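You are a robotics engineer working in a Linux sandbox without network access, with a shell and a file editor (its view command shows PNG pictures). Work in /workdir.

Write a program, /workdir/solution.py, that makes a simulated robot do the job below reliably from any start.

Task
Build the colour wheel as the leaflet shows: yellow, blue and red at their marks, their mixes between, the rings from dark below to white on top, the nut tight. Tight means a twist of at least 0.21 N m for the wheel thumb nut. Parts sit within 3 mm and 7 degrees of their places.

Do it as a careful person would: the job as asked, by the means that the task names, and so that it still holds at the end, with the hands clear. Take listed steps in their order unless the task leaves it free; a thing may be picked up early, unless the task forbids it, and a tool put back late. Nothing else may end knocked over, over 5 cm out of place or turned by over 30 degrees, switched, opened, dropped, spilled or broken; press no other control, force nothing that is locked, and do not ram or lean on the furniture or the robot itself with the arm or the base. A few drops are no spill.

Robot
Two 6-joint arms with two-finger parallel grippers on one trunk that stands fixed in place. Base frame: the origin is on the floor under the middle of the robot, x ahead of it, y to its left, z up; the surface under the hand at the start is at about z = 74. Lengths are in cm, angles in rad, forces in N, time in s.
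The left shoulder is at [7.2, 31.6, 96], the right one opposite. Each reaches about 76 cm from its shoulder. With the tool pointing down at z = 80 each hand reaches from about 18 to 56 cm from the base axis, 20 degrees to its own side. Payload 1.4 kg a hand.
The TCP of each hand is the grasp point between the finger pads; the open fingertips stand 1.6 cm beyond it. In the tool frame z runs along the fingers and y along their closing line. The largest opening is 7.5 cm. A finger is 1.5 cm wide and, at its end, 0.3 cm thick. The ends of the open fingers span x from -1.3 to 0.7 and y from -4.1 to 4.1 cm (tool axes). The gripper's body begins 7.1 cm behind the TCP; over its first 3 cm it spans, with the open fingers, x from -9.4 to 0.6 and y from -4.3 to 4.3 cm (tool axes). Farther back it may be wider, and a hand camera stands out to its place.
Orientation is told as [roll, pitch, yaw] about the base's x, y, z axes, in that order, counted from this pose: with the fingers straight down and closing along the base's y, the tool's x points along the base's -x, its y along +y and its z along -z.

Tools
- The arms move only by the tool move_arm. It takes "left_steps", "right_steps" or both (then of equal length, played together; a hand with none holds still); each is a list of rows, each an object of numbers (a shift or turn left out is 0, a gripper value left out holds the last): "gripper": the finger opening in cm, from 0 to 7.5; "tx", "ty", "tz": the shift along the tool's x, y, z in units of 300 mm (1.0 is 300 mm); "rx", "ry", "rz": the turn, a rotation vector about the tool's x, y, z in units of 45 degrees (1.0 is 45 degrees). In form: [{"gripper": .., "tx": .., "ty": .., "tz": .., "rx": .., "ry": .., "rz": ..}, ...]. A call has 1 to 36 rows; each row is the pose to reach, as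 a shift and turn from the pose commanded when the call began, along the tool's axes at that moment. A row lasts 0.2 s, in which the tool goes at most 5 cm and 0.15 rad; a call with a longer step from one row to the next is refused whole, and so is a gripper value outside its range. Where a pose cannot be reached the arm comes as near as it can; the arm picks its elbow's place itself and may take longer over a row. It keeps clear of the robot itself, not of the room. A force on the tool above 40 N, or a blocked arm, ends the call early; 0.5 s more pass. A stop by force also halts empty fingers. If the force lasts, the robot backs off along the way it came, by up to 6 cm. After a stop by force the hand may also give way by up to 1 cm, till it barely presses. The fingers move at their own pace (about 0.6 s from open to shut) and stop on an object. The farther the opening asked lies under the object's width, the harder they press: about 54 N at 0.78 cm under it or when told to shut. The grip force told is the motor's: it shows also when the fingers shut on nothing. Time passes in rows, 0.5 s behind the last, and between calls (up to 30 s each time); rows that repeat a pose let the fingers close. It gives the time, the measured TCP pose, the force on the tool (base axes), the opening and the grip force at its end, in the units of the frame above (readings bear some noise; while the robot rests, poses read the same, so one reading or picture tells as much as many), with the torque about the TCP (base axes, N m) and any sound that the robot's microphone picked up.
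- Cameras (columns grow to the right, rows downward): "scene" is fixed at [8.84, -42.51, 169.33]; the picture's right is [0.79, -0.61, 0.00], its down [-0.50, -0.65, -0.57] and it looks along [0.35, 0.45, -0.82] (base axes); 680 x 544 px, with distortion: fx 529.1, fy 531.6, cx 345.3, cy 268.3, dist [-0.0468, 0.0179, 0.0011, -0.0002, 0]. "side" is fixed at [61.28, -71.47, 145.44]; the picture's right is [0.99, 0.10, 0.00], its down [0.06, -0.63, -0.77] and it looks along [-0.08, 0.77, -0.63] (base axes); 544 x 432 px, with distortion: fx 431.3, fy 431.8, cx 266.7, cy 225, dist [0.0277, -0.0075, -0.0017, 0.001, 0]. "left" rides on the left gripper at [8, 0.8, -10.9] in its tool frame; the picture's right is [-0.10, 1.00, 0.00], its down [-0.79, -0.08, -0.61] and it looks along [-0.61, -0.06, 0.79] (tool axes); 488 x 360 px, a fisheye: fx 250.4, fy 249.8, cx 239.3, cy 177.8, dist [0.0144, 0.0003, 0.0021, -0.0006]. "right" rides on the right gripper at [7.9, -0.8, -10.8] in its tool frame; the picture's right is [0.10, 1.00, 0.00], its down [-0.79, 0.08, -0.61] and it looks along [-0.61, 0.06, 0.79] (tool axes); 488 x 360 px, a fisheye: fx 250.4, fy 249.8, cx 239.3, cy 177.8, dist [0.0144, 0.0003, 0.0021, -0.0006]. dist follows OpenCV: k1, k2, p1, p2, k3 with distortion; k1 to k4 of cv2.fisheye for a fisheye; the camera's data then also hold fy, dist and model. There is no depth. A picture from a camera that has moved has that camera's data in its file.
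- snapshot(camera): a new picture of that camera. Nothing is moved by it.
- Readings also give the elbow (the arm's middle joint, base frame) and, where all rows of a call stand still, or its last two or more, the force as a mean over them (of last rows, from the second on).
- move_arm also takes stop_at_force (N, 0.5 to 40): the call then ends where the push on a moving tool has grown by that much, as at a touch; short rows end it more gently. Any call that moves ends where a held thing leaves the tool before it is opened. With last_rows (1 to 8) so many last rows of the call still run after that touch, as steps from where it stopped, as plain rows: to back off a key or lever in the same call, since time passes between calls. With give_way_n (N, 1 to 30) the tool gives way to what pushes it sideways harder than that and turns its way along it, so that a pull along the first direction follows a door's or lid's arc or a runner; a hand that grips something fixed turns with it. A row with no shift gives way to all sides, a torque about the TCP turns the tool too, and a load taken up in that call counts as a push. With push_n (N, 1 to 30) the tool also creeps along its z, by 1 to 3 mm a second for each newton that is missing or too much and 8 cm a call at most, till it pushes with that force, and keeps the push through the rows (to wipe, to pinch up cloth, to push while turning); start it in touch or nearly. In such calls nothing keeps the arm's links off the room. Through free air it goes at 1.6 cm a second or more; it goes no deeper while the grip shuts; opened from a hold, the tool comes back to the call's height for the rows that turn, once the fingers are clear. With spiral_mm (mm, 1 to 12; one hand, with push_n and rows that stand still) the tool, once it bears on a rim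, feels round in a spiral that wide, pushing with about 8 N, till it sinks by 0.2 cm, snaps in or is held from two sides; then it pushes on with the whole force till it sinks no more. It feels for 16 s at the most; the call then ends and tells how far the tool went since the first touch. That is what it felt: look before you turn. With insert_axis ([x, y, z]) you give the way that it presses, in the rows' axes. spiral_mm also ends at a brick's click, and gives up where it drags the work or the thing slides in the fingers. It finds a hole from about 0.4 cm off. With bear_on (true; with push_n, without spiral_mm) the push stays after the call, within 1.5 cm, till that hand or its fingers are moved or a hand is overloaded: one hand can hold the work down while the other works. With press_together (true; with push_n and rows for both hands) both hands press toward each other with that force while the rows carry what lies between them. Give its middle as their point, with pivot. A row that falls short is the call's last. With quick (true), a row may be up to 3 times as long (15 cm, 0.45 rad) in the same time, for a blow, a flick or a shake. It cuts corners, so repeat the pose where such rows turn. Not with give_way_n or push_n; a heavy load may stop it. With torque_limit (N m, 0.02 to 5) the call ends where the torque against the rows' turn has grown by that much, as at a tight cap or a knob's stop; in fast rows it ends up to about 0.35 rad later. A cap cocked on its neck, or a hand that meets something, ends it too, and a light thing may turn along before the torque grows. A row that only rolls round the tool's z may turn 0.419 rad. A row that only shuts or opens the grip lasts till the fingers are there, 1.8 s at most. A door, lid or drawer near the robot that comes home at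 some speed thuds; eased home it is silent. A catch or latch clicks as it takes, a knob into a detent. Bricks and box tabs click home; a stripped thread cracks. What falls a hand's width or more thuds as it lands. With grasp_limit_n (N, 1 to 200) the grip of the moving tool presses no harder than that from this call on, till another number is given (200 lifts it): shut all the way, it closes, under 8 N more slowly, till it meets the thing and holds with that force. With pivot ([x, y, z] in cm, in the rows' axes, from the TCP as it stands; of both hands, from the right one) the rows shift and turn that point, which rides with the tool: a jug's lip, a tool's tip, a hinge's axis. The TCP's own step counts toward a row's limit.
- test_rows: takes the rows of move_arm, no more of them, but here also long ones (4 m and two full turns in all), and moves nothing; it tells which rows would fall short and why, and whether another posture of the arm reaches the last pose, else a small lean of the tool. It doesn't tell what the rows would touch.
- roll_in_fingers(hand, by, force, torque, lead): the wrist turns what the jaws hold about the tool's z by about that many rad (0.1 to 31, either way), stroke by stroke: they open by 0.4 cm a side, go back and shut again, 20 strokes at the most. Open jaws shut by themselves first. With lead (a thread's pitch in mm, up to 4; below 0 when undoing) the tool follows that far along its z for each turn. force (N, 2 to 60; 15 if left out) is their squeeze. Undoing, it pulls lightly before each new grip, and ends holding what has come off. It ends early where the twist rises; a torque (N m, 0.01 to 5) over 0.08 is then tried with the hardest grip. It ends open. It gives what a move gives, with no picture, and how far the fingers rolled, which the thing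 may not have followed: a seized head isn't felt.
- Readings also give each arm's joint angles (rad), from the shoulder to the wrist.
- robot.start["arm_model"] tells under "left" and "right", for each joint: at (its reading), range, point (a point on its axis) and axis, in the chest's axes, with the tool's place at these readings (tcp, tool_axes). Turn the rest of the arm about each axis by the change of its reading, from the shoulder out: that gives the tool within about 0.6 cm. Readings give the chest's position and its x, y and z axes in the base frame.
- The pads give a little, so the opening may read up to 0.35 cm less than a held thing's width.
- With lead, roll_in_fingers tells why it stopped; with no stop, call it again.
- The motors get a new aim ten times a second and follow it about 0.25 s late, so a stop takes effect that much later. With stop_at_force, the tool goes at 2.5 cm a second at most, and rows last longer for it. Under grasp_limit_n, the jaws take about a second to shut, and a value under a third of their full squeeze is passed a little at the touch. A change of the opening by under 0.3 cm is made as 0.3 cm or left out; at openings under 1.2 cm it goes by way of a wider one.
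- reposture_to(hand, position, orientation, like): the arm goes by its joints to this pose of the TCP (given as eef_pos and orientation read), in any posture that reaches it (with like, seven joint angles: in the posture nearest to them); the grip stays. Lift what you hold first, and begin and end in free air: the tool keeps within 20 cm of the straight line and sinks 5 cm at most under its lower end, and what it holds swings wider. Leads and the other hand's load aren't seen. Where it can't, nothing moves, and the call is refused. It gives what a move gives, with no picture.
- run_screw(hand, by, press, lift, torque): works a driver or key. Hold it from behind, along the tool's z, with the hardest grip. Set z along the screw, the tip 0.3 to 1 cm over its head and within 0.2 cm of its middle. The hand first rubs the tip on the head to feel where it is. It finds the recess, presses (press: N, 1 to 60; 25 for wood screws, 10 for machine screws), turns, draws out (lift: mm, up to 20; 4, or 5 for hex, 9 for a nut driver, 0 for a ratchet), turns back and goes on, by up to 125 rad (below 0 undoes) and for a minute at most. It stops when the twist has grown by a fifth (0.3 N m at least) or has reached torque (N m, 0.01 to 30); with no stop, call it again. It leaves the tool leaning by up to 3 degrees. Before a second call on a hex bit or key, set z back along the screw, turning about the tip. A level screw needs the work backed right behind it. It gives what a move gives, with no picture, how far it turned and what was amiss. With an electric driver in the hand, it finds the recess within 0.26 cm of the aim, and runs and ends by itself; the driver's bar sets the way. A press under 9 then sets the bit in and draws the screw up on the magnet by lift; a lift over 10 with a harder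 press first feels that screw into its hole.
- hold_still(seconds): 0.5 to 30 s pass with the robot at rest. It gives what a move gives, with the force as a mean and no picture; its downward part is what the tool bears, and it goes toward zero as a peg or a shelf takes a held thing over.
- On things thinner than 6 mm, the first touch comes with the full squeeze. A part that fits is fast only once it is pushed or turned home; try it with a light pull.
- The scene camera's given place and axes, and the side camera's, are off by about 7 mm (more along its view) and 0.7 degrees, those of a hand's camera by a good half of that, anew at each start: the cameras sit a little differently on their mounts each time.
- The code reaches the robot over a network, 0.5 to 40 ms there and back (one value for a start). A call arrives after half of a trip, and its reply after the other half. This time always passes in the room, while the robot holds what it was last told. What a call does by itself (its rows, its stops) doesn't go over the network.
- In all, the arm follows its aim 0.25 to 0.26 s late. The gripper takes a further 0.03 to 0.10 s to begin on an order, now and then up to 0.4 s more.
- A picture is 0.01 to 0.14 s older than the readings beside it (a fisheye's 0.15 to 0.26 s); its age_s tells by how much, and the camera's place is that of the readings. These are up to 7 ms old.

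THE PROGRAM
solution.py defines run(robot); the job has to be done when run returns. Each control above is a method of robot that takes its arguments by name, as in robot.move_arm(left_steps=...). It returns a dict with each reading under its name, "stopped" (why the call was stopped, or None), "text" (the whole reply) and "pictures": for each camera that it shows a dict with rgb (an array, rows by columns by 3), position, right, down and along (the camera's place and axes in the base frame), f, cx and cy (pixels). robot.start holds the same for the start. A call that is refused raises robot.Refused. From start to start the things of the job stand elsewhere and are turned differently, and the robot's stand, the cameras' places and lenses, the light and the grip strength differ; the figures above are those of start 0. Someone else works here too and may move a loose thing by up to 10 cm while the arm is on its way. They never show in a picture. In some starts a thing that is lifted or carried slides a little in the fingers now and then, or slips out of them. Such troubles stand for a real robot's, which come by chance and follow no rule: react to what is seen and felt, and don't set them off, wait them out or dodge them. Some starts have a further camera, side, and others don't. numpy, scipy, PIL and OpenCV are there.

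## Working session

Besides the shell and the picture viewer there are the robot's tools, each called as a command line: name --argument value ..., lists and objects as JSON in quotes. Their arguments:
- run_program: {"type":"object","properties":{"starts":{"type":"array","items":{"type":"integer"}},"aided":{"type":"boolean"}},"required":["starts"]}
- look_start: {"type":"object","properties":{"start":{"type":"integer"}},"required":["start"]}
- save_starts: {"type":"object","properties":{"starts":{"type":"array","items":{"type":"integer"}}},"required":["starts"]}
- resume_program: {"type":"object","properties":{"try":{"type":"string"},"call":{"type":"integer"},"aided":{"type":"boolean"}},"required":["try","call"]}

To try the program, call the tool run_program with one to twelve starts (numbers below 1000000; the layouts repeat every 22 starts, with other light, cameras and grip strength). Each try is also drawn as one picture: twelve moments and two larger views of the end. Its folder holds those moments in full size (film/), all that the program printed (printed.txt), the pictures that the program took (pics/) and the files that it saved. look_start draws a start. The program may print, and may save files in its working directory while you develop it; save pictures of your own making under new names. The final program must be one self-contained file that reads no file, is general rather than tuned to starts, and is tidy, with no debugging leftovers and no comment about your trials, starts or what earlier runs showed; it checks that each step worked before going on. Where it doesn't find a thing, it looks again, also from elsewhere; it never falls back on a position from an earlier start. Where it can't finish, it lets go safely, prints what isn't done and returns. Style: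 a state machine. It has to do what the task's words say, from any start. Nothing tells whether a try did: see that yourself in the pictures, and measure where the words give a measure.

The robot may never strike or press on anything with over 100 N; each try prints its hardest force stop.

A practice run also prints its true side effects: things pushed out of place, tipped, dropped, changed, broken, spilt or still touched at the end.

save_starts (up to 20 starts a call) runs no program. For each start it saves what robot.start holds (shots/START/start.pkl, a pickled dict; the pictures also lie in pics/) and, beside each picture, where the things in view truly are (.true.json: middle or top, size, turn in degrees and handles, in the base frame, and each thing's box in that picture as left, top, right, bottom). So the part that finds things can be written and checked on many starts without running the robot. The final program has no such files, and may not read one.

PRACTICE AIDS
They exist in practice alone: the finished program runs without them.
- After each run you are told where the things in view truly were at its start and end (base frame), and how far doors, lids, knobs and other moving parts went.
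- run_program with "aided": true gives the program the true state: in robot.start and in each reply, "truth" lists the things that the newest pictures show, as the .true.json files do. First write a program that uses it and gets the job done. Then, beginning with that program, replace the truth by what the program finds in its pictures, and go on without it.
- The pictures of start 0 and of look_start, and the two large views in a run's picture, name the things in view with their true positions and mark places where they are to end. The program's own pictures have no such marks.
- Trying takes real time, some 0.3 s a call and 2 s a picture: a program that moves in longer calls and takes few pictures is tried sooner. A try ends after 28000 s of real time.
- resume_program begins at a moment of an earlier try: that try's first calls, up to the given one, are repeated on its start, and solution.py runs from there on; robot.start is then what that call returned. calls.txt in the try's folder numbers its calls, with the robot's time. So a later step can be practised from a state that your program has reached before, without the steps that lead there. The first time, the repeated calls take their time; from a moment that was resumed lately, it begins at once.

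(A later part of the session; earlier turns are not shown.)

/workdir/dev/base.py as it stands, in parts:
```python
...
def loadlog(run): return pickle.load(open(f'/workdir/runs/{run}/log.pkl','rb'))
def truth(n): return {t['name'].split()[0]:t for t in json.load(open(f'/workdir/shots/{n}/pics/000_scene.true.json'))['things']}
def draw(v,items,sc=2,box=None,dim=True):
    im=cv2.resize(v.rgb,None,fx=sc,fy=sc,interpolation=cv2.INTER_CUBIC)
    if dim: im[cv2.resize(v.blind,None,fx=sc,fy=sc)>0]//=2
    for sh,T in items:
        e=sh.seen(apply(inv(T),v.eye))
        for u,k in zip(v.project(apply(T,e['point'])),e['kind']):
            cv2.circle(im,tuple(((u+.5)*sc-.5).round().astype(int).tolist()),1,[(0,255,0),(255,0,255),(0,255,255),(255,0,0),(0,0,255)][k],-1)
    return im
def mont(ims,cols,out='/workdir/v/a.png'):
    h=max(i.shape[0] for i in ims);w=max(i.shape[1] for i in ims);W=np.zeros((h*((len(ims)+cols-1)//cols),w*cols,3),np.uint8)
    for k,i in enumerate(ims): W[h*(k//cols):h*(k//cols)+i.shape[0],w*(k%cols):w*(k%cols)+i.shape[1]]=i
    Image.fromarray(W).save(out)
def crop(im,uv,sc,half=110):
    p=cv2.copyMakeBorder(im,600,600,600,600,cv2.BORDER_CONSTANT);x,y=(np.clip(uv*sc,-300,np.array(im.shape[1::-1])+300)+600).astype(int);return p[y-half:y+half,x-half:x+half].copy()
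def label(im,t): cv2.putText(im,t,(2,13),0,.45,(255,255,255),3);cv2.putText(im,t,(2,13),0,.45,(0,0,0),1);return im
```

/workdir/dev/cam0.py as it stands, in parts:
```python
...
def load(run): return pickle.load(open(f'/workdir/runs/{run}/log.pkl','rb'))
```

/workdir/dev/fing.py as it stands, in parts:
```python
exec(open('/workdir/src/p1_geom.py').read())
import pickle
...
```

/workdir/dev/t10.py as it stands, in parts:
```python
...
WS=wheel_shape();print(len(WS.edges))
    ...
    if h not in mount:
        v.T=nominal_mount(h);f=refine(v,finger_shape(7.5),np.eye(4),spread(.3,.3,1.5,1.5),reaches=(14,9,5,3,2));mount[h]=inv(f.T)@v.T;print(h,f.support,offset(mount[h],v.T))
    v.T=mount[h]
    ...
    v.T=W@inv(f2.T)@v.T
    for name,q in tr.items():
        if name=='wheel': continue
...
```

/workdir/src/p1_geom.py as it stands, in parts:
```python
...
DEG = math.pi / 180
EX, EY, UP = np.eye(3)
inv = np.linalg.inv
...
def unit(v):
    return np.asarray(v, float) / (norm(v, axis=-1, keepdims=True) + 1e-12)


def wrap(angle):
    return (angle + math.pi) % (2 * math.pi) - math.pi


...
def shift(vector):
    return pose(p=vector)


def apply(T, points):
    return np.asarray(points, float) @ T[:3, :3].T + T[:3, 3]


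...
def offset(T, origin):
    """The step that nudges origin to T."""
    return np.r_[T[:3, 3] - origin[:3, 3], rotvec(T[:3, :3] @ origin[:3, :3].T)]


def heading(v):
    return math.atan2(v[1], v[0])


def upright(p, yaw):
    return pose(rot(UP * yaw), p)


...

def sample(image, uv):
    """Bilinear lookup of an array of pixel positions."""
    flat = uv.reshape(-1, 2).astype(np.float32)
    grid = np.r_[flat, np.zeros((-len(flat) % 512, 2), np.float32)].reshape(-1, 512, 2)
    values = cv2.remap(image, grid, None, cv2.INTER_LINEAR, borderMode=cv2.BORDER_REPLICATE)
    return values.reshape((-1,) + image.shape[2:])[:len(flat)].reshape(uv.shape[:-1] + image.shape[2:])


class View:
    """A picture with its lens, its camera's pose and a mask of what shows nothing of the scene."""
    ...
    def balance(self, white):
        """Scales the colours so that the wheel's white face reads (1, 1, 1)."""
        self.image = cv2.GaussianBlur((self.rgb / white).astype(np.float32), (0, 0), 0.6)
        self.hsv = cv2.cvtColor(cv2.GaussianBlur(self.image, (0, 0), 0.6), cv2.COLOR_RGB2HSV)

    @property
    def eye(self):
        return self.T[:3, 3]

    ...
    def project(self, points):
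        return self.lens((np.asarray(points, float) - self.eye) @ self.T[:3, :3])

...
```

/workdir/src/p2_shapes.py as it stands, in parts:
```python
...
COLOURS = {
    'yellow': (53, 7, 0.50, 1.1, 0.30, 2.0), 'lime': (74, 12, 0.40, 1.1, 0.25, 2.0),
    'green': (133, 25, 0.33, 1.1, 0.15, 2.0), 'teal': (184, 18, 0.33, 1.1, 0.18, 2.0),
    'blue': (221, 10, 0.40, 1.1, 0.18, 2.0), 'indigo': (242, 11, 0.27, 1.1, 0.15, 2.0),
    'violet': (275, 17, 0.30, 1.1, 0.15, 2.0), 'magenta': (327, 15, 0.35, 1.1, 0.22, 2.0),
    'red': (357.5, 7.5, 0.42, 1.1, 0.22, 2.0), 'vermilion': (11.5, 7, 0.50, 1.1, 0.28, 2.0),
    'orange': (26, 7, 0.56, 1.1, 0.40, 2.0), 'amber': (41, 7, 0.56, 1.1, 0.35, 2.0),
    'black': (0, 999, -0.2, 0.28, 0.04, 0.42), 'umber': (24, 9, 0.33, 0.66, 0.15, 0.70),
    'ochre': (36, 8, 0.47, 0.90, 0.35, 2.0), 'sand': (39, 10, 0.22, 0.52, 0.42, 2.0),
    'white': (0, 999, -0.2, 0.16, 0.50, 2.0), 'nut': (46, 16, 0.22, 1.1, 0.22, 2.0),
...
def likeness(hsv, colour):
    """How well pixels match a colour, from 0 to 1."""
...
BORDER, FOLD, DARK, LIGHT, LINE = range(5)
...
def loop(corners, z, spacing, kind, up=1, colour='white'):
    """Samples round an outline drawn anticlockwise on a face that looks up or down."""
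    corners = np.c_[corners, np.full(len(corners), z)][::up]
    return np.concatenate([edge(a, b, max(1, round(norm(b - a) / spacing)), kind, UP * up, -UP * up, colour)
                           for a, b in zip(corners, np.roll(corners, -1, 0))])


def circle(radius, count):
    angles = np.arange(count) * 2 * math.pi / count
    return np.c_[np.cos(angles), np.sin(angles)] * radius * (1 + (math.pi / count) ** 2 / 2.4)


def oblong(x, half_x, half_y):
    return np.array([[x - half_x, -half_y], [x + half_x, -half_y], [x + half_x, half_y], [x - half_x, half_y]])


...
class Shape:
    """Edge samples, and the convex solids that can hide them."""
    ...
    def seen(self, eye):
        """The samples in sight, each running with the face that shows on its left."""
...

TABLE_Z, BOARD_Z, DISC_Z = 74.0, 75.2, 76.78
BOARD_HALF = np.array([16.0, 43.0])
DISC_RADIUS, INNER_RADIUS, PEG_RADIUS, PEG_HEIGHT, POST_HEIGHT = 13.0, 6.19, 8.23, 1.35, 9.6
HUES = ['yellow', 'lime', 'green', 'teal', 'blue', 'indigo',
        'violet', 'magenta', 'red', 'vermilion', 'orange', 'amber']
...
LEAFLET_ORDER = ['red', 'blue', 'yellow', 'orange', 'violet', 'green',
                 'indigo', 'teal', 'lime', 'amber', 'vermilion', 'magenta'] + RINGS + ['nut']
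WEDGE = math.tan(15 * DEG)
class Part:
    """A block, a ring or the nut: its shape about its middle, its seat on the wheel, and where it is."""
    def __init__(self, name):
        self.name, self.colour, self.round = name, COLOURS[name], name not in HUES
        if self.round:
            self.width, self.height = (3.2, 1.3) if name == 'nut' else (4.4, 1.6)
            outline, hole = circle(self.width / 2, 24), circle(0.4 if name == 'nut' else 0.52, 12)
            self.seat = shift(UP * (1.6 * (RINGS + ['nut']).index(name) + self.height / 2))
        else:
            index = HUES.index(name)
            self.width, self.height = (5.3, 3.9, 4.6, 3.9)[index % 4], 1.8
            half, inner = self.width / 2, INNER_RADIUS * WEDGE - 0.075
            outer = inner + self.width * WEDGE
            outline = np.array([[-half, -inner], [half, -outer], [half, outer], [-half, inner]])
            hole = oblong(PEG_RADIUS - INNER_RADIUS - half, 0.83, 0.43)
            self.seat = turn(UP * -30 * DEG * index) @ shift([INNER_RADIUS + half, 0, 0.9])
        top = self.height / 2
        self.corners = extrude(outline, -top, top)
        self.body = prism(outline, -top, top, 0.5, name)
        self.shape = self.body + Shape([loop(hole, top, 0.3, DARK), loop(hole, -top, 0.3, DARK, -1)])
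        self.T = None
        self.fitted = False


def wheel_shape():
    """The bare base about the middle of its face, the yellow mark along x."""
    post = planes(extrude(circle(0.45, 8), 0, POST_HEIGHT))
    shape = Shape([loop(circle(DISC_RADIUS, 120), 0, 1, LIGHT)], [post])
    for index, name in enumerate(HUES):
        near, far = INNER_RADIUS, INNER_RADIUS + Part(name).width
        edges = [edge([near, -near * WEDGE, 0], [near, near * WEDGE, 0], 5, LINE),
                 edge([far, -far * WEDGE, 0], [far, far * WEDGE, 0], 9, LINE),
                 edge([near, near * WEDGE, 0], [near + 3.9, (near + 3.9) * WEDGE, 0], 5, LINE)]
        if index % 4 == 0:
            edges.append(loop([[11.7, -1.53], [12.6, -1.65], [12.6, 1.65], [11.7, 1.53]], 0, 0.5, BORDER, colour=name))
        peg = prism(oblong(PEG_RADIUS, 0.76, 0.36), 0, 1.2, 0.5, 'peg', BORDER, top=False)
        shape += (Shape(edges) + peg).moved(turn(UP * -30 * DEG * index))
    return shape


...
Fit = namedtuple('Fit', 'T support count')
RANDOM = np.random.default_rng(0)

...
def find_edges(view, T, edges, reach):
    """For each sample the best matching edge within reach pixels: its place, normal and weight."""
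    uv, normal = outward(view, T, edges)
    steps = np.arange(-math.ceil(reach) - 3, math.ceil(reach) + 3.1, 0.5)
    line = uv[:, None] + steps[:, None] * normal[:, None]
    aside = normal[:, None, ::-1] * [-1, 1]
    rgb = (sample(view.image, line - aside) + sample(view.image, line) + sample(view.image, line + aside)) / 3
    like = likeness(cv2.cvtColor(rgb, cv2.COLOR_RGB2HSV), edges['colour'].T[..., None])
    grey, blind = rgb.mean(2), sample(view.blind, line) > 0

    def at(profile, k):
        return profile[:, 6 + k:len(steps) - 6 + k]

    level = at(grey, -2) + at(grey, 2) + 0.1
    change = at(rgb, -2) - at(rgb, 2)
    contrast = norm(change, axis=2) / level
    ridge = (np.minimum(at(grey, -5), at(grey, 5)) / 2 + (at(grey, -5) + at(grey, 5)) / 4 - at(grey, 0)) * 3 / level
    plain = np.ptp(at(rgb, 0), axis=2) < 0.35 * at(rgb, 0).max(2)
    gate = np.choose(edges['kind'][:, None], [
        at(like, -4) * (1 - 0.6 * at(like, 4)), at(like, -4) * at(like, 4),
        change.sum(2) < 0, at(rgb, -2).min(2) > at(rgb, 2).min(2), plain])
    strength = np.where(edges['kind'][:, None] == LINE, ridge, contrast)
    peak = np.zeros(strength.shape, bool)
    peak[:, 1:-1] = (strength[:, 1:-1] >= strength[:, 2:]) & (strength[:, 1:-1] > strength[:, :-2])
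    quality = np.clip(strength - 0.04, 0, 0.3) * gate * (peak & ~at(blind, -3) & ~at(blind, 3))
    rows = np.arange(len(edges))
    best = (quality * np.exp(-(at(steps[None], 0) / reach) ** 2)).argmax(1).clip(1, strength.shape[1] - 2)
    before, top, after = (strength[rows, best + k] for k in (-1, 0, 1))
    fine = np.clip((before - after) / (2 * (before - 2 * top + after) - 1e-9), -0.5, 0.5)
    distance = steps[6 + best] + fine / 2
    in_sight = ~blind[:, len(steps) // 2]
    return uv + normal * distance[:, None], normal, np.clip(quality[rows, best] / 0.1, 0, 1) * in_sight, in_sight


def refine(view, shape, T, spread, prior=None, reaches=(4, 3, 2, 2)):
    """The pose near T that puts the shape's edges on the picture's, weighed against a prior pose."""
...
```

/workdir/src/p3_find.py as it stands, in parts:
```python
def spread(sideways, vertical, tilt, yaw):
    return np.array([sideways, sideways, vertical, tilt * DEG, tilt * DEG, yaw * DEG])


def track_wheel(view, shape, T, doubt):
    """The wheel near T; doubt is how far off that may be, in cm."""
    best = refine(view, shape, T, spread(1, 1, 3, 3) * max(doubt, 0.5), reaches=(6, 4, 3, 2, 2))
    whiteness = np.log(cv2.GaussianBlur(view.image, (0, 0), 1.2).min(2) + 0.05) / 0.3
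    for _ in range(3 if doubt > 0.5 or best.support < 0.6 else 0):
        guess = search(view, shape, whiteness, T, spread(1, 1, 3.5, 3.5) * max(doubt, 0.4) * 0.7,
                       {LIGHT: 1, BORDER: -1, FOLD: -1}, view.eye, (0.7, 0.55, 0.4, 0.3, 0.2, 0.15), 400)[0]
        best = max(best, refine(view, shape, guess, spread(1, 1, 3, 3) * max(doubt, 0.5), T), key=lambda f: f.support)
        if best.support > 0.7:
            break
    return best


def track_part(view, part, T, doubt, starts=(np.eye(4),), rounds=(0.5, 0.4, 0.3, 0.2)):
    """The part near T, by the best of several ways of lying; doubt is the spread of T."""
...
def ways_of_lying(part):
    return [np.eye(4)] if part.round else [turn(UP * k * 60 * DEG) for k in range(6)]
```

View /workdir/v/a.png

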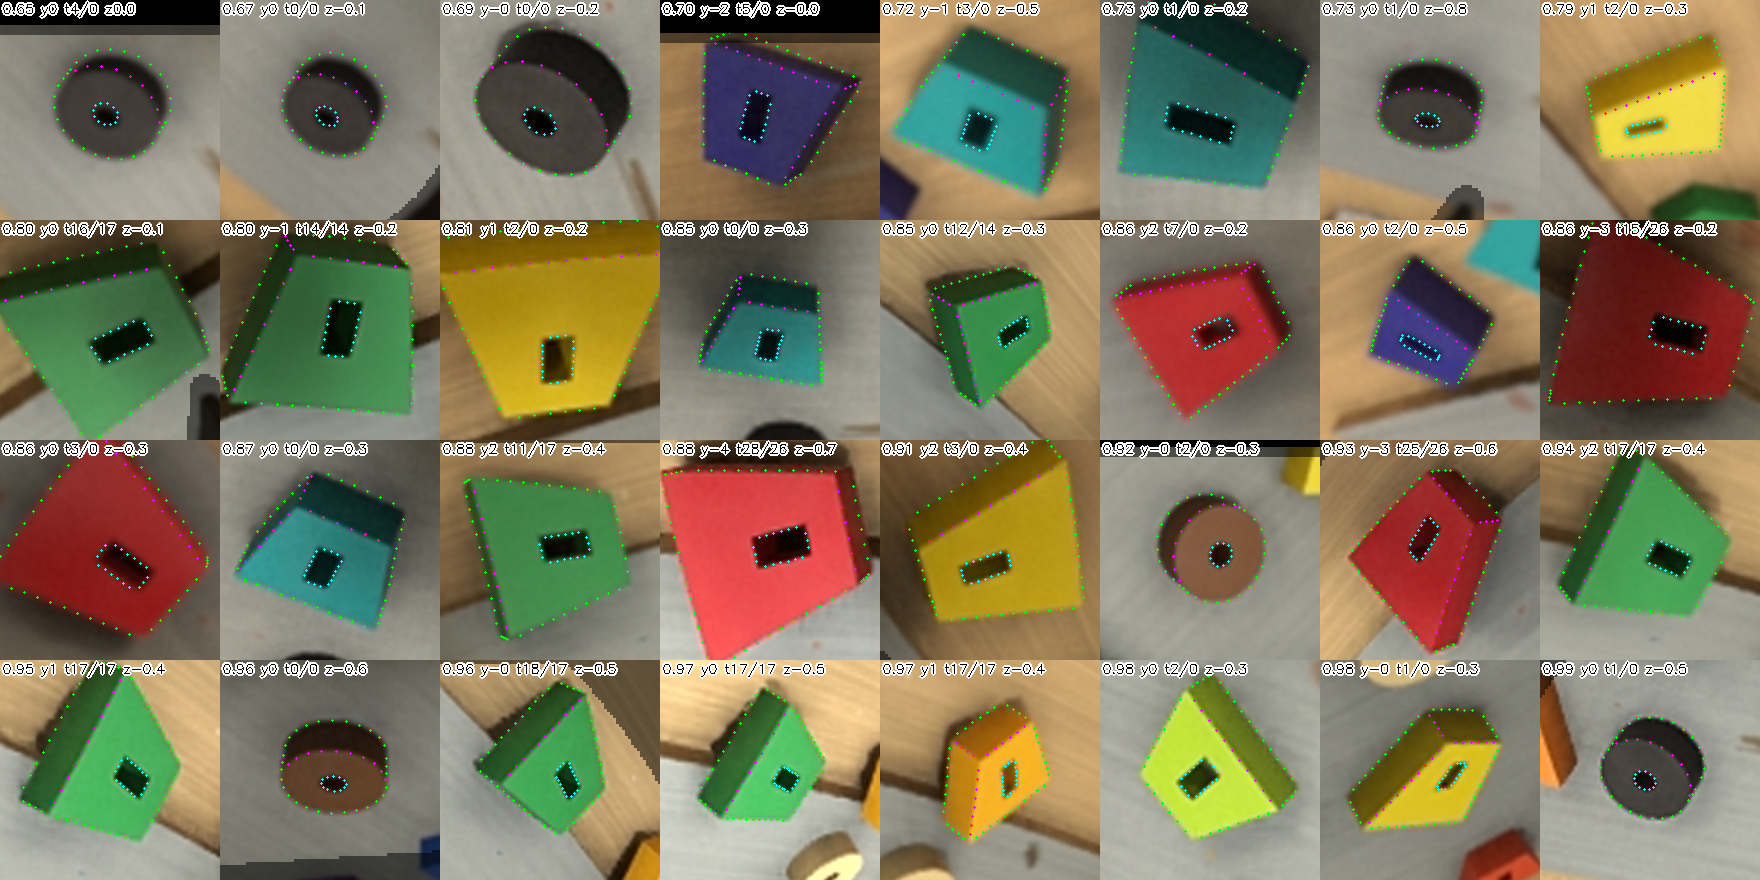

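```bash
cd /workdir/src; python3 - <<'EOF'
s=open('p2_shapes.py').read()
s=s.replace('''    contrast = norm(change, axis=2) / level
    ridge = (np.minimum(at(grey, -5), at(grey, 5)) / 2 + (at(grey, -5) + at(grey, 5)) / 4 - at(grey, 0)) * 3 / level
''','''    contrast = norm(at(rgb, -2) ** GAMMA - at(rgb, 2) ** GAMMA, axis=2)
    ridge = 3 * (np.minimum(at(grey, -5), at(grey, 5)) / 2 + (at(grey, -5) + at(grey, 5)) / 4 - at(grey, 0))
''').replace('''    quality = np.clip(strength - 0.04, 0, 0.3) * gate * (peak & ~at(blind, -3) & ~at(blind, 3))
''','''    relative = np.where(edges['kind'][:, None] == LINE, ridge, norm(change, axis=2)) / level
    quality = np.clip(relative - 0.04, 0, 0.3) * gate * (peak & ~at(blind, -3) & ~at(blind, 3))
''').replace("RANDOM = np","GAMMA = 1.0\nRANDOM = np")
s=s.replace("'black': (0, 999, -0.2, 0.28, 0.04, 0.42)","'black': (0, 999, -0.2, 0.36, 0.01, 0.45)")
for a,b in (("0.33, 1.1, 0.15","0.33, 1.1, 0.08"),("0.33, 1.1, 0.18","0.30, 1.1, 0.10"),("0.40, 1.1, 0.18","0.35, 1.1, 0.10"),("0.27, 1.1, 0.15","0.25, 1.1, 0.08"),("0.30, 1.1, 0.15","0.30, 1.1, 0.08"),("0.35, 1.1, 0.22","0.35, 1.1, 0.12"),("0.42, 1.1, 0.22","0.42, 1.1, 0.12"),("0.50, 1.1, 0.28","0.50, 1.1, 0.16"),("0.40, 1.1, 0.25","0.40, 1.1, 0.14"),("0.50, 1.1, 0.30","0.50, 1.1, 0.2"),("0.56, 1.1, 0.40","0.56, 1.1, 0.25"),("0.56, 1.1, 0.35","0.56, 1.1, 0.25"),("0.33, 0.66, 0.15","0.33, 0.72, 0.08"),("0.47, 0.90, 0.35","0.47, 0.95, 0.22"),("0.22, 0.52, 0.42","0.22, 0.55, 0.3")): s=s.replace(a,b)
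open('p2_shapes.py','w').write(s)
EOF
cd ../dev; sed -i 's/^WS=wheel_shape().*/WS=wheel_shape();GAMMA=float(sys.argv[1])/; s/    if f.support<.7: print.*//; s/;print(h,f.support,offset(mount\[h\],v.T))//' t10.py; (python3 t10.py 1.0 > o1 &  python3 t10.py 1.6 > o2; wait); cat o1 o2
```

```text
74
[-0.01 -0.06 -0.31  0.    0.47  0.96  0.22  0.3  30.45]
[ 0.26  0.36  0.45  1.94  2.08  0.99  0.26  0.59 35.12]
74
[-0.08 -0.1  -0.21  0.12  0.37  0.94  0.22  0.19 30.49]
[ 0.26  0.27  0.38  1.92  2.32  1.    0.25  0.4  35.14]
```

```bash
cd /workdir/src; python3 - <<'EOF'
s=open('p2_shapes.py').read()
s=s.replace('''    rgb = (sample(view.image, line - aside) + sample(view.image, line) + sample(view.image, line + aside)) / 3
''','''    light = (sample(view.light, line - aside) + sample(view.light, line) + sample(view.light, line + aside)) / 3
    rgb = light ** (1 / GAMMA)
''').replace("at(rgb, -2) ** GAMMA - at(rgb, 2) ** GAMMA","at(light, -2) - at(light, 2)").replace("GAMMA = 1.0\n","")
open('p2_shapes.py','w').write(s)
s=open('p1_geom.py').read()
s=s.replace('''        self.image = cv2.GaussianBlur((self.rgb / white).astype(np.float32), (0, 0), 0.6)
        self.hsv = cv2.cvtColor(cv2.GaussianBlur(self.image, (0, 0), 0.6), cv2.COLOR_RGB2HSV)
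''','''        image = (self.rgb / white).astype(np.float32)
        self.light = cv2.GaussianBlur(image ** GAMMA, (0, 0), 0.6)
        self.hsv = cv2.cvtColor(cv2.GaussianBlur(image, (0, 0), 0.85), cv2.COLOR_RGB2HSV)
''').replace('''def sample(image''','''GAMMA = 2.2


def sample(image''')
open('p1_geom.py','w').write(s)
s=open('p3_find.py').read()
s=s.replace("np.log(cv2.GaussianBlur(view.image, (0, 0), 1.2).min(2) + 0.05) / 0.3","np.log(view.hsv[..., 2] * (1 - view.hsv[..., 1]) + 0.05) / 0.3")
open('p3_find.py','w').write(s)
EOF
cd ../dev; sed -i 's/;GAMMA=float(sys.argv\[1\])//; s/\[::4\]/[::2]/' t10.py; python3 - <<'EOF'
s=open('t10.py').read()
s=s.replace("    for name,q in tr.items():","""    def collect(key,shape,T):
        e=shape.seen(apply(inv(T),v.eye));tg,nn,w,_=find_edges(v,T,e,2);X=apply(T,e['point']);uv=v.project(X);err=((tg-uv)*nn).sum(1)
        sl=np.stack([((v.project(X+.01*a)-uv)*nn).sum(1) for a in T[:3,:3].T],1)/.01;ok=w>.5
        D_.setdefault(key,[]).append((e[ok],err[ok],sl[ok]))
    collect('wheel',WS,W)
    for name,q in tr.items():""").replace("ims=[];","D_={};ims=[];").replace("        ye=wrap","        collect(name,p.shape,g.T)\n        ye=wrap")
s+="pickle.dump(D_,open('D.pkl','wb'))\n"
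open('t10.py','w').write(s)
EOF
python3 t10.py; cat > t11.py <<'EOF'
exec(open('base.py').read())
D_=pickle.load(open('D.pkl','rb'))
def solve(data,basis,names):
    A=[];b=[]
    for e,err,sl in data:
        if len(e)<20: continue
        J=np.c_[sl,np.cross(e['point'],sl)];B=np.stack([(d*sl).sum(1) for d in basis(e)],1)
        Pm=np.eye(len(e))-J@np.linalg.pinv(J);A.append(Pm@B);b.append(Pm@err)
    A=np.concatenate(A);b=np.concatenate(b);o=least_squares(lambda x:np.r_[A@x-b,x*3],np.zeros(A.shape[1]),loss='soft_l1',f_scale=.3)
    print(len(data),{n:round(float(x),3) for n,x in zip(names,o.x)},'rms',np.median(abs(o.fun)).round(2))
def blk(e):
    P=e['point'];h=(e['kind']==DARK)[:,None];end=(abs(e['along'][:,0])<.01)[:,None];cx=P[h[:,0],0].mean() if h.any() else 0
    return [h*EX,h*EX*np.sign(P[:,:1]-cx)*end,h*EY*np.sign(P[:,1:2])*~end,~h*EY*np.sign(P[:,1:2]),UP*np.sign(P[:,2:])*(abs(P[:,2:])>.85),~h*EY*np.sign(P[:,1:2])*P[:,:1]]
for names in (['red','blue','yellow'],['green','violet','orange'],['teal','lime','indigo','amber','vermilion']):
    solve(sum([D_.get(n,[]) for n in names],[]),blk,'slotx slotl slotw halfw halfh taper'.split())
def ring(e):
    P=e['point'];h=(e['kind']==DARK)[:,None];return [h*unit(P*[1,1,0]),UP*np.sign(P[:,2:])*(abs(P[:,2:])>.75)]
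for n in('black','umber','ochre'): solve(D_[n],ring,['hole','halfh'])
def wheel(e):
    P=e['point'];k=np.round(np.arctan2(P[:,1],P[:,0])/(30*DEG))*30*DEG;u=np.c_[np.cos(k),np.sin(k),0*k];t=np.cross(UP,u);r=(P*u).sum(1)[:,None];y=(P*t).sum(1)[:,None]
    K=e['kind'][:,None];peg=(K==BORDER)&(r<10);mk=(K==BORDER)&(r>10);al=abs((e['along']*u).sum(1))[:,None]>.5
    return [(K==LINE)*(r<6.3)*u,(K==LINE)*(r>10)*u*~al,peg*u,peg*u*np.sign(r-8.23)*~al,peg*t*np.sign(y)*(abs(y)>.35),mk*u*(r<11.71),mk*u*(r>12.59),mk*t*np.sign(y)*al,mk*t*np.sign(y)*al*(r-12.15),(K==LINE)*UP]
solve(D_['wheel'],wheel,'r0 r1 pegr pegl pegw m0 m1 mw mtaper linez'.split())
EOF
python3 t11.py
```

```text
154
[-0.12 -0.04 -0.17  0.03  0.45  0.93  0.2   0.08 29.92]
[ 0.26  0.29  0.36  2.32  2.18  0.99  0.24  0.38 35.17]
52 {'slotx': -0.047, 'slotl': 0.037, 'slotw': 0.03, 'halfw': -0.008, 'halfh': -0.011, 'taper': 0.001} rms 0.1
29 {'slotx': -0.03, 'slotl': 0.03, 'slotw': 0.03, 'halfw': -0.005, 'halfh': -0.022, 'taper': -0.001} rms 0.09
35 {'slotx': -0.043, 'slotl': 0.028, 'slotw': 0.025, 'halfw': -0.012, 'halfh': -0.021, 'taper': 0.003} rms 0.09
14 {'hole': 0.03, 'halfh': -0.014} rms 0.09
22 {'hole': 0.037, 'halfh': -0.026} rms 0.07
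2 {'hole': 0.02, 'halfh': 0.051} rms 0.07
120 {'r0': 0.025, 'r1': 0.022, 'pegr': 0.043, 'pegl': 0.053, 'pegw': 0.052, 'm0': -0.014, 'm1': 0.086, 'mw': 0.094, 'mtaper': -0.423, 'linez': 0.007} rms 0.08
```

```bash
cd /workdir/src; python3 - <<'EOF'
s=open('p2_shapes.py').read()
s=s.replace("13.0, 6.19, 8.23, 1.35, 9.6","13.0, 6.23, 8.25, 1.35, 9.6").replace("INNER_RADIUS * WEDGE - 0.075","INNER_RADIUS * WEDGE - 0.092")
s=s.replace("oblong(PEG_RADIUS - INNER_RADIUS - half, 0.83, 0.43)","oblong(2.0 - half, 0.86, 0.46)").replace("0.4 if name == 'nut' else 0.52","0.42 if name == 'nut' else 0.55")
s=s.replace("[[11.7, -1.53], [12.6, -1.65], [12.6, 1.65], [11.7, 1.53]]","[[11.7, -1.8], [12.7, -1.55], [12.7, 1.55], [11.7, 1.8]]").replace("oblong(PEG_RADIUS, 0.76, 0.36)","oblong(PEG_RADIUS, 0.8, 0.4)").replace("74.0, 75.2, 76.78","74.0, 75.2, 76.8")
open('p2_shapes.py','w').write(s)
EOF
cat >> p3_find.py <<'EOF'


class TopView:
    """A picture laid out on a level grid over the table."""
    STEP = 0.4

    def __init__(self, view, z):
        x, y = np.meshgrid(np.arange(16, 84, self.STEP), np.arange(-72, 80, self.STEP), indexing='ij')
        self.points = np.stack([x, y, np.full_like(x, z)], -1)
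        uv = view.project(self.points)
        self.hsv = cv2.cvtColor(sample(view.light, uv) ** (1 / GAMMA), cv2.COLOR_RGB2HSV)
        self.clear = (sample(view.blind, uv) == 0).astype(np.float32)

    def mean(self, field, inside, size):
        """The mean of a field over a region, given as a test of x and y, laid about every grid point."""
        steps = np.arange(-round(size / self.STEP), round(size / self.STEP) + 1) * self.STEP
        kernel = inside(*np.meshgrid(steps, steps, indexing='ij')).astype(np.float32)
        return cv2.filter2D((field * self.clear).astype(np.float32), -1, kernel / kernel.sum(),
                            borderType=cv2.BORDER_CONSTANT)

    def band(self, field, inner, outer):
        return self.mean(field, lambda x, y: (np.hypot(x, y) >= inner) & (np.hypot(x, y) <= outer), outer)

    def peaks(self, score, count, floor, apart):
        score, found = score.copy(), []
        while len(found) < count and score.max() > floor:
            found.append(self.points[np.unravel_index(score.argmax(), score.shape)])
            score[norm(self.points - found[-1], axis=2) < apart] = floor
        return found


def white_of(view, wheel):
    """The colour of the wheel's face in this picture, if enough of it shows."""
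    uv = view.project(apply(wheel, np.c_[np.r_[circle(4.5, 24), circle(11.9, 36)], np.zeros(60)]))
    colours = sample(view.rgb, uv)[sample(view.blind, uv) == 0].astype(float)
    if len(colours) < 16:
        return None
    return np.median(colours[colours.min(1) >= np.median(colours.min(1))], 0)


def find_wheel(view, shape):
    """The wheel anywhere on the table: a white disc, turned so that its three marks match."""
    top = TopView(view, DISC_Z)
    white = top.hsv[..., 2] * (1 - top.hsv[..., 1])
    fits = []
    for centre in top.peaks(top.band(white, 0, 12.5) - top.band(white, 13.5, 17), 3, 0.0, 8):
        yaws, marks = np.arange(0, 360, 2) * DEG, 0
        for name in ('yellow', 'blue', 'red'):
            angles = yaws[:, None] + (np.linspace(-6, 6, 5) - 30 * HUES.index(name)) * DEG
            spots = centre + 12.2 * np.stack([np.cos(angles), np.sin(angles), 0 * angles], -1)
            marks = marks + sample(likeness(view.hsv, COLOURS[name]), view.project(spots)).mean(1)
        guess = upright(centre, yaws[np.argmax(marks)])
        fits.append(refine(view, shape, guess, spread(1, 1, 0.8, 5), reaches=(4, 3, 3, 2, 2)))
        if fits[-1].support > 0.5:
            break
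    return max(fits, key=lambda fit: fit.support, default=Fit(None, 0.0, 0))


def find_board(view):
    """The grey board under the wheel: the pose of the middle of its top."""
    top = TopView(view, BOARD_Z)
    grey = likeness(top.hsv, COLOURS['board']) - 0.5

    def inside(x, y, margin=0.0):
        return (abs(x) < BOARD_HALF[0] + margin) & (abs(y) < BOARD_HALF[1] + margin)

    score = (top.mean(grey, lambda x, y: inside(x, y) & ~inside(x, y, -3), 44)
             - top.mean(grey, lambda x, y: inside(x, y, 3) & ~inside(x, y), 47))
    shape = Shape([loop(oblong(0, *BOARD_HALF), 0, 1.5, BORDER, colour='board')])
    return refine(view, shape, shift(top.peaks(score, 1, -9, 1)[0]), spread(1, 0.3, 0.3, 2), reaches=(5, 4, 3, 2))


def floor_under(points, board, margin=0.0):
    local = apply(inv(board), points)
    return np.where((abs(local[..., :2]) < BOARD_HALF + margin).all(-1), BOARD_Z, TABLE_Z)


def face_colour(view, part, T):
    """Hue, saturation and value of the part's upper face."""
    lift = part.height / 2 * np.sign(apply(inv(T), view.eye)[2])
    spots = np.c_[part.corners[:, :2] * 0.72, np.full(len(part.corners), lift)]
    rgb = np.median(sample(view.light, view.project(apply(T, spots))), 0) ** (1 / GAMMA)
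    return cv2.cvtColor(rgb[None, None].astype(np.float32), cv2.COLOR_RGB2HSV)[0, 0]


def candidates(view, top, part, board):
    """Fits of the part at the places where its colour stands out, each with a score."""
    like = likeness(top.hsv, part.colour)
    if part.name == 'white':
        like *= np.clip(top.hsv[..., 2], 0, 1.2) ** 3
    score = top.band(like, 0.7, part.width * 0.4) - 0.8 * top.band(like, part.width * 0.8, part.width * 0.8 + 1)
    if part.round:
        shade = np.log(top.hsv[..., 2] + 0.05)
        score += 0.7 * np.clip(top.band(shade, 0.8, 1.3) - top.band(shade, 0, 0.45), 0, 0.6) * top.band(like, 0.7, 1.5)
    found = []
    for spot in top.peaks(score, 3, max(0.2, 0.55 * score.max()), 3.5):
        z = floor_under(spot + np.c_[circle(2, 8), np.zeros(8)], board).mean() + part.height / 2
        place = view.eye + (spot - view.eye) * (z + part.height / 2 - view.eye[2]) / (spot[2] - view.eye[2])
        fit = track_part(view, part, shift([place[0], place[1], z]), spread(0.8, 0.5, 10, 22), ways_of_lying(part))
        found.append((fit.support * likeness(face_colour(view, part, fit.T), part.colour), fit.T))
    return found


def find_parts(view, parts, board, wheel):
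    """Poses by name of those of the parts that the picture shows; no two get the same thing."""
    top = TopView(view, BOARD_Z + 1.3)
    things, scores = [], {}
    for row, part in enumerate(parts):
        for score, T in candidates(view, top, part, board):
            column = next((i for i, p in enumerate(things) if norm(p - T[:3, 3]) < 2.2), len(things))
            things += [T[:3, 3]] * (column == len(things))
            if score > scores.get((row, column), (0.3,))[0]:
                scores[row, column] = score, T
    table = np.zeros((len(parts), len(things)))
    for key, (score, _) in scores.items():
        table[key] = score
    return {parts[row].name: scores[row, column] for row, column in zip(*linear_sum_assignment(-table))
            if (row, column) in scores}
EOF
cd ../dev; cat > t12.py <<'EOF'
exec(open('base.py').read())
WS=wheel_shape();ims=[];cols={}
for n in range(int(sys.argv[1]),20,2):
    s=pickle.load(open(f'/workdir/shots/{n}/start.pkl','rb'));tr=truth(n);v=View(s['pictures']['scene']);t=time.time()
    f=find_wheel(v,WS);v.balance(white_of(v,f.T));f=refine(v,WS,f.T,spread(1,1,.8,5),upright([*f.T[:2,3],DISC_Z],heading(f.T[:3,0])))
    W=upright([*tr['wheel']['centre'][:2],DISC_Z],0);v.T=W@inv(f.T)@v.T
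    b=find_board(v);P=[Part(k) for k in LEAFLET_ORDER];R=find_parts(v,P,b.T,W);t=time.time()-t
    bad=[];er=[]
    for p in P:
        if p.name not in R: bad.append('-'+p.name);continue
        sc,T=R[p.name];cols.setdefault(p.name,[]).append(face_colour(v,p,T))
        if p.name in tr:
            q=tr[p.name];d=T[:3,3]-q['centre'];ye=wrap(heading(T[:3,0])-(q['yaw']+90)*DEG)/DEG*(not p.round);er.append(norm(d))
            if norm(d)>1.5 or abs(ye)>15 or sc<.5: bad.append(f'{p.name}:{norm(d):.1f},{ye:.0f},{sc:.2f}')
        else: bad.append(f'{p.name[0]}{(T[:2,3]-W[:2,3]).round().astype(int)}{sc:.2f}')
    print(n,f'{f.support:.2f} b{b.support:.2f}',offset(b.T,W)[[0,1,5]],f'{t:.1f}s e{np.median(er):.2f}',*bad)
    if n in(0,15): ims.append(draw(v,[(WS,W),(Shape([loop(oblong(0, *BOARD_HALF), 0, 1.5, BORDER)]),b.T)]+[(p.shape,R[p.name][1]) for p in P if p.name in R],2))
for k in('sand','white','nut'): print(k,np.percentile(cols[k],[0,50,100],axis=0).T.ravel())
mont(ims,1,f'/workdir/v/a{sys.argv[1]}.png')
EOF
(python3 t12.py 0 > o1 2>&1 &  python3 t12.py 1 > o2 2>&1; wait); cat o1 o2
```

```text
0 0.85 b0.62 [ 1.39  0.21 -0.  ] 4.4s e0.38 -indigo s[-12  29]0.92 w[ 9 35]0.73 n[ -1 -29]0.80
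2 0.81 b0.66 [ 1.43 -0.33  0.  ] 4.2s e0.30 -indigo s[-10  29]0.96 w[ 8 38]0.73 n[ -1 -29]0.79
4 0.71 b0.60 [ 1.48 -0.42  0.  ] 4.3s e0.52 green:0.8,103,0.66 s[-10  29]0.94 w[ 8 38]0.73 n[ -1 -29]0.77
6 0.83 b0.71 [ 1.62 -0.43 -0.  ] 4.0s e0.49 s[-10  28]0.95 w[ 8 38]0.70 n[  0 -27]0.73
8 0.81 b0.67 [ 1.62  0.35 -0.  ] 4.8s e0.33 -umber s[-10  29]0.89 w[ 8 38]0.79 n[ -1 -29]0.94
10 0.77 b0.70 [ 1.46 -0.36  0.  ] 3.9s e0.34 s[-10  29]0.94 w[ 8 38]0.75 -nut
12 0.74 b0.68 [ 1.58 -0.47 -0.  ] 4.1s e0.54 s[-10  29]0.92 w[ 8 32]0.73 n[ -1 -29]0.77
14 0.11 b0.09 [11.42  3.94  0.  ] 4.7s e14.50 red:7.5,29,0.98 blue:22.7,29,0.94 yellow:19.6,29,0.96 orange:10.4,29,0.97 violet:23.3,28,0.95 green:26.0,28,0.84 indigo:10.5,29,0.95 teal:4.6,27,0.98 lime:11.1,29,0.90 amber:18.2,28,0.89 vermilion:16.2,29,0.82 magenta:15.8,28,0.75 black:6.8,0,0.97 -umber ochre:13.2,-0,0.89 s[-29  24]0.96 w[-18  39]0.76 n[  7 -25]0.82
16 0.69 b0.66 [ 1.5  -0.41  0.  ] 4.0s e0.45 s[-10  29]0.93 w[ 8 38]0.73 n[  0 -30]0.75
18 0.84 b0.64 [ 1.34 -0.13  0.  ] 4.9s e0.30 -indigo s[-10  29]0.95 w[ 8 38]0.74 n[  0 -30]0.90
sand [39.1  40.24 41.29  0.3   0.33  0.34  0.99  1.05  1.1 ]
white [  9.23  45.31 345.11   0.     0.01   0.04   1.01   1.05   1.13]
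nut [40.84 43.57 49.72  0.5   0.6   0.65  0.49  1.03  1.26]
1 0.69 b0.73 [ 1.58 -0.48  0.  ] 5.4s e0.58 green:0.6,108,0.65 s[-10  29]0.94 w[ 8 38]0.69 n[ -1 -29]0.78
3 0.71 b0.63 [ 1.54 -0.48  0.  ] 4.2s e0.55 s[-10  29]0.94 w[ 8 38]0.75 n[ -1 -29]0.73
5 0.76 b0.65 [ 1.51 -0.46 -0.  ] 4.5s e0.39 s[-10  29]0.95 w[ 9 36]0.72 n[ -2 -27]0.76
7 0.82 b0.63 [ 1.46 -0.45  0.  ] 4.0s e0.48 s[-10  29]0.96 w[ 8 38]0.72 n[ -1 -29]0.78
9 0.83 b0.62 [ 1.44 -0.39  0.  ] 4.5s e0.44 s[-10  29]0.94 w[ 8 39]0.74 n[ -1 -29]0.73
11 0.86 b0.80 [ 1.56 -0.41 -0.  ] 4.0s e0.37 s[-10  29]0.94 w[ 9 35]0.73 n[-1 35]0.51
13 0.72 b0.67 [ 1.48 -0.57  0.  ] 4.4s e0.52 s[-10  29]0.94 w[ 8 38]0.74 n[ -1 -29]0.78
15 0.77 b0.68 [ 1.42 -0.4   0.  ] 4.0s e0.43 -red indigo:0.5,1,0.40 s[-10  29]0.92 w[ 9 36]0.75 n[ -1 -29]0.65
17 0.76 b0.66 [ 1.64 -0.48 -0.  ] 5.2s e0.55 s[-10  29]0.93 w[10 33]0.69 n[ -1 -29]0.79
19 0.78 b0.57 [ 1.46 -0.34  0.  ] 4.3s e0.38 -lime s[-11  30]0.93 w[ 8 38]0.74 n[ -3 -27]0.83
sand [39.4  39.77 41.06  0.31  0.33  0.37  0.79  1.03  1.07]
white [  0.43  32.59 358.83   0.     0.01   0.02   1.03   1.06   1.08]
nut [42.59 47.81 56.22  0.39  0.58  0.77  0.9   1.11  1.28]
```

```bash
cd /workdir/dev; cat > t13.py <<'EOF'
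exec(open('base.py').read())
WS=wheel_shape();ims=[]
for n in (0,2,3,8,9,11,18):
    s=pickle.load(open(f'/workdir/shots/{n}/start.pkl','rb'));tr=truth(n);v=View(s['pictures']['scene']);t=time.time()
    f=find_wheel(v,WS);v.balance(white_of(v,f.T));f=refine(v,WS,f.T,spread(1,1,.8,5),upright([*f.T[:2,3],DISC_Z],heading(f.T[:3,0])))
    W=upright([*tr['wheel']['centre'][:2],DISC_Z],0);v.T=W@inv(f.T)@v.T
    B=shift([W[0,3]+1.5,W[1,3],BOARD_Z]);e=loop(oblong(0, *BOARD_HALF), 0, 1.5, BORDER, colour='board');tg,nn,w,_=find_edges(v,B,e,7);X=apply(B,e['point']);uv=v.project(X)
    out=np.cross(e['along'],UP);d=((tg-uv)*nn).sum(1)/((v.project(X+out*.1)-uv)*nn).sum(1)*.1
    print(n,W[:2,3],[round(float(np.median(d[(out@a>.9)&(w>.5)])),2) for a in(EX,-EX,EY,-EY)])
# nut close-ups
for run in ('002_start0','005_start1','005_start4','005_start9'):
    n=int(run[9:]);W=shift(truth(n)['wheel']['centre'][:2]+[DISC_Z]);L=[]
    for l in loadlog(run):
        if l.get('cam') not in SIDE: continue
        v=View(l['pic']);c=W[:3,3]+[-1,-29,-1];uv=v.project(c)
        if 30<uv[0]<450 and 20<uv[1]<200: L.append((norm(c-v.eye),v,c))
    for d,v,c in sorted(L,key=lambda x:x[0])[:4]: ims.append(label(crop(draw(v,[],4,dim=False),v.project(c),4,150),f'{d:.0f}'))
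mont(ims,6)
EOF
python3 t13.py
```

```text
0 [54. 16.] [-0.17, 0.12, 0.07, 0.3]
2 [54.4 -2.4] [-0.1, 0.03, 0.02, 0.35]
3 [54.  6.] [0.04, -0.04, -0.12, 0.47]
8 [54.  6.] [0.08, -0.04, 0.35, 0.18]
9 [54. 11.] [-0.07, 0.05, 0.01, 0.44]
11 [54.  6.] [0.05, -0.03, -0.1, 0.4]
18 [54.  6.] [-0.15, 0.1, 0.16, 0.32]
```

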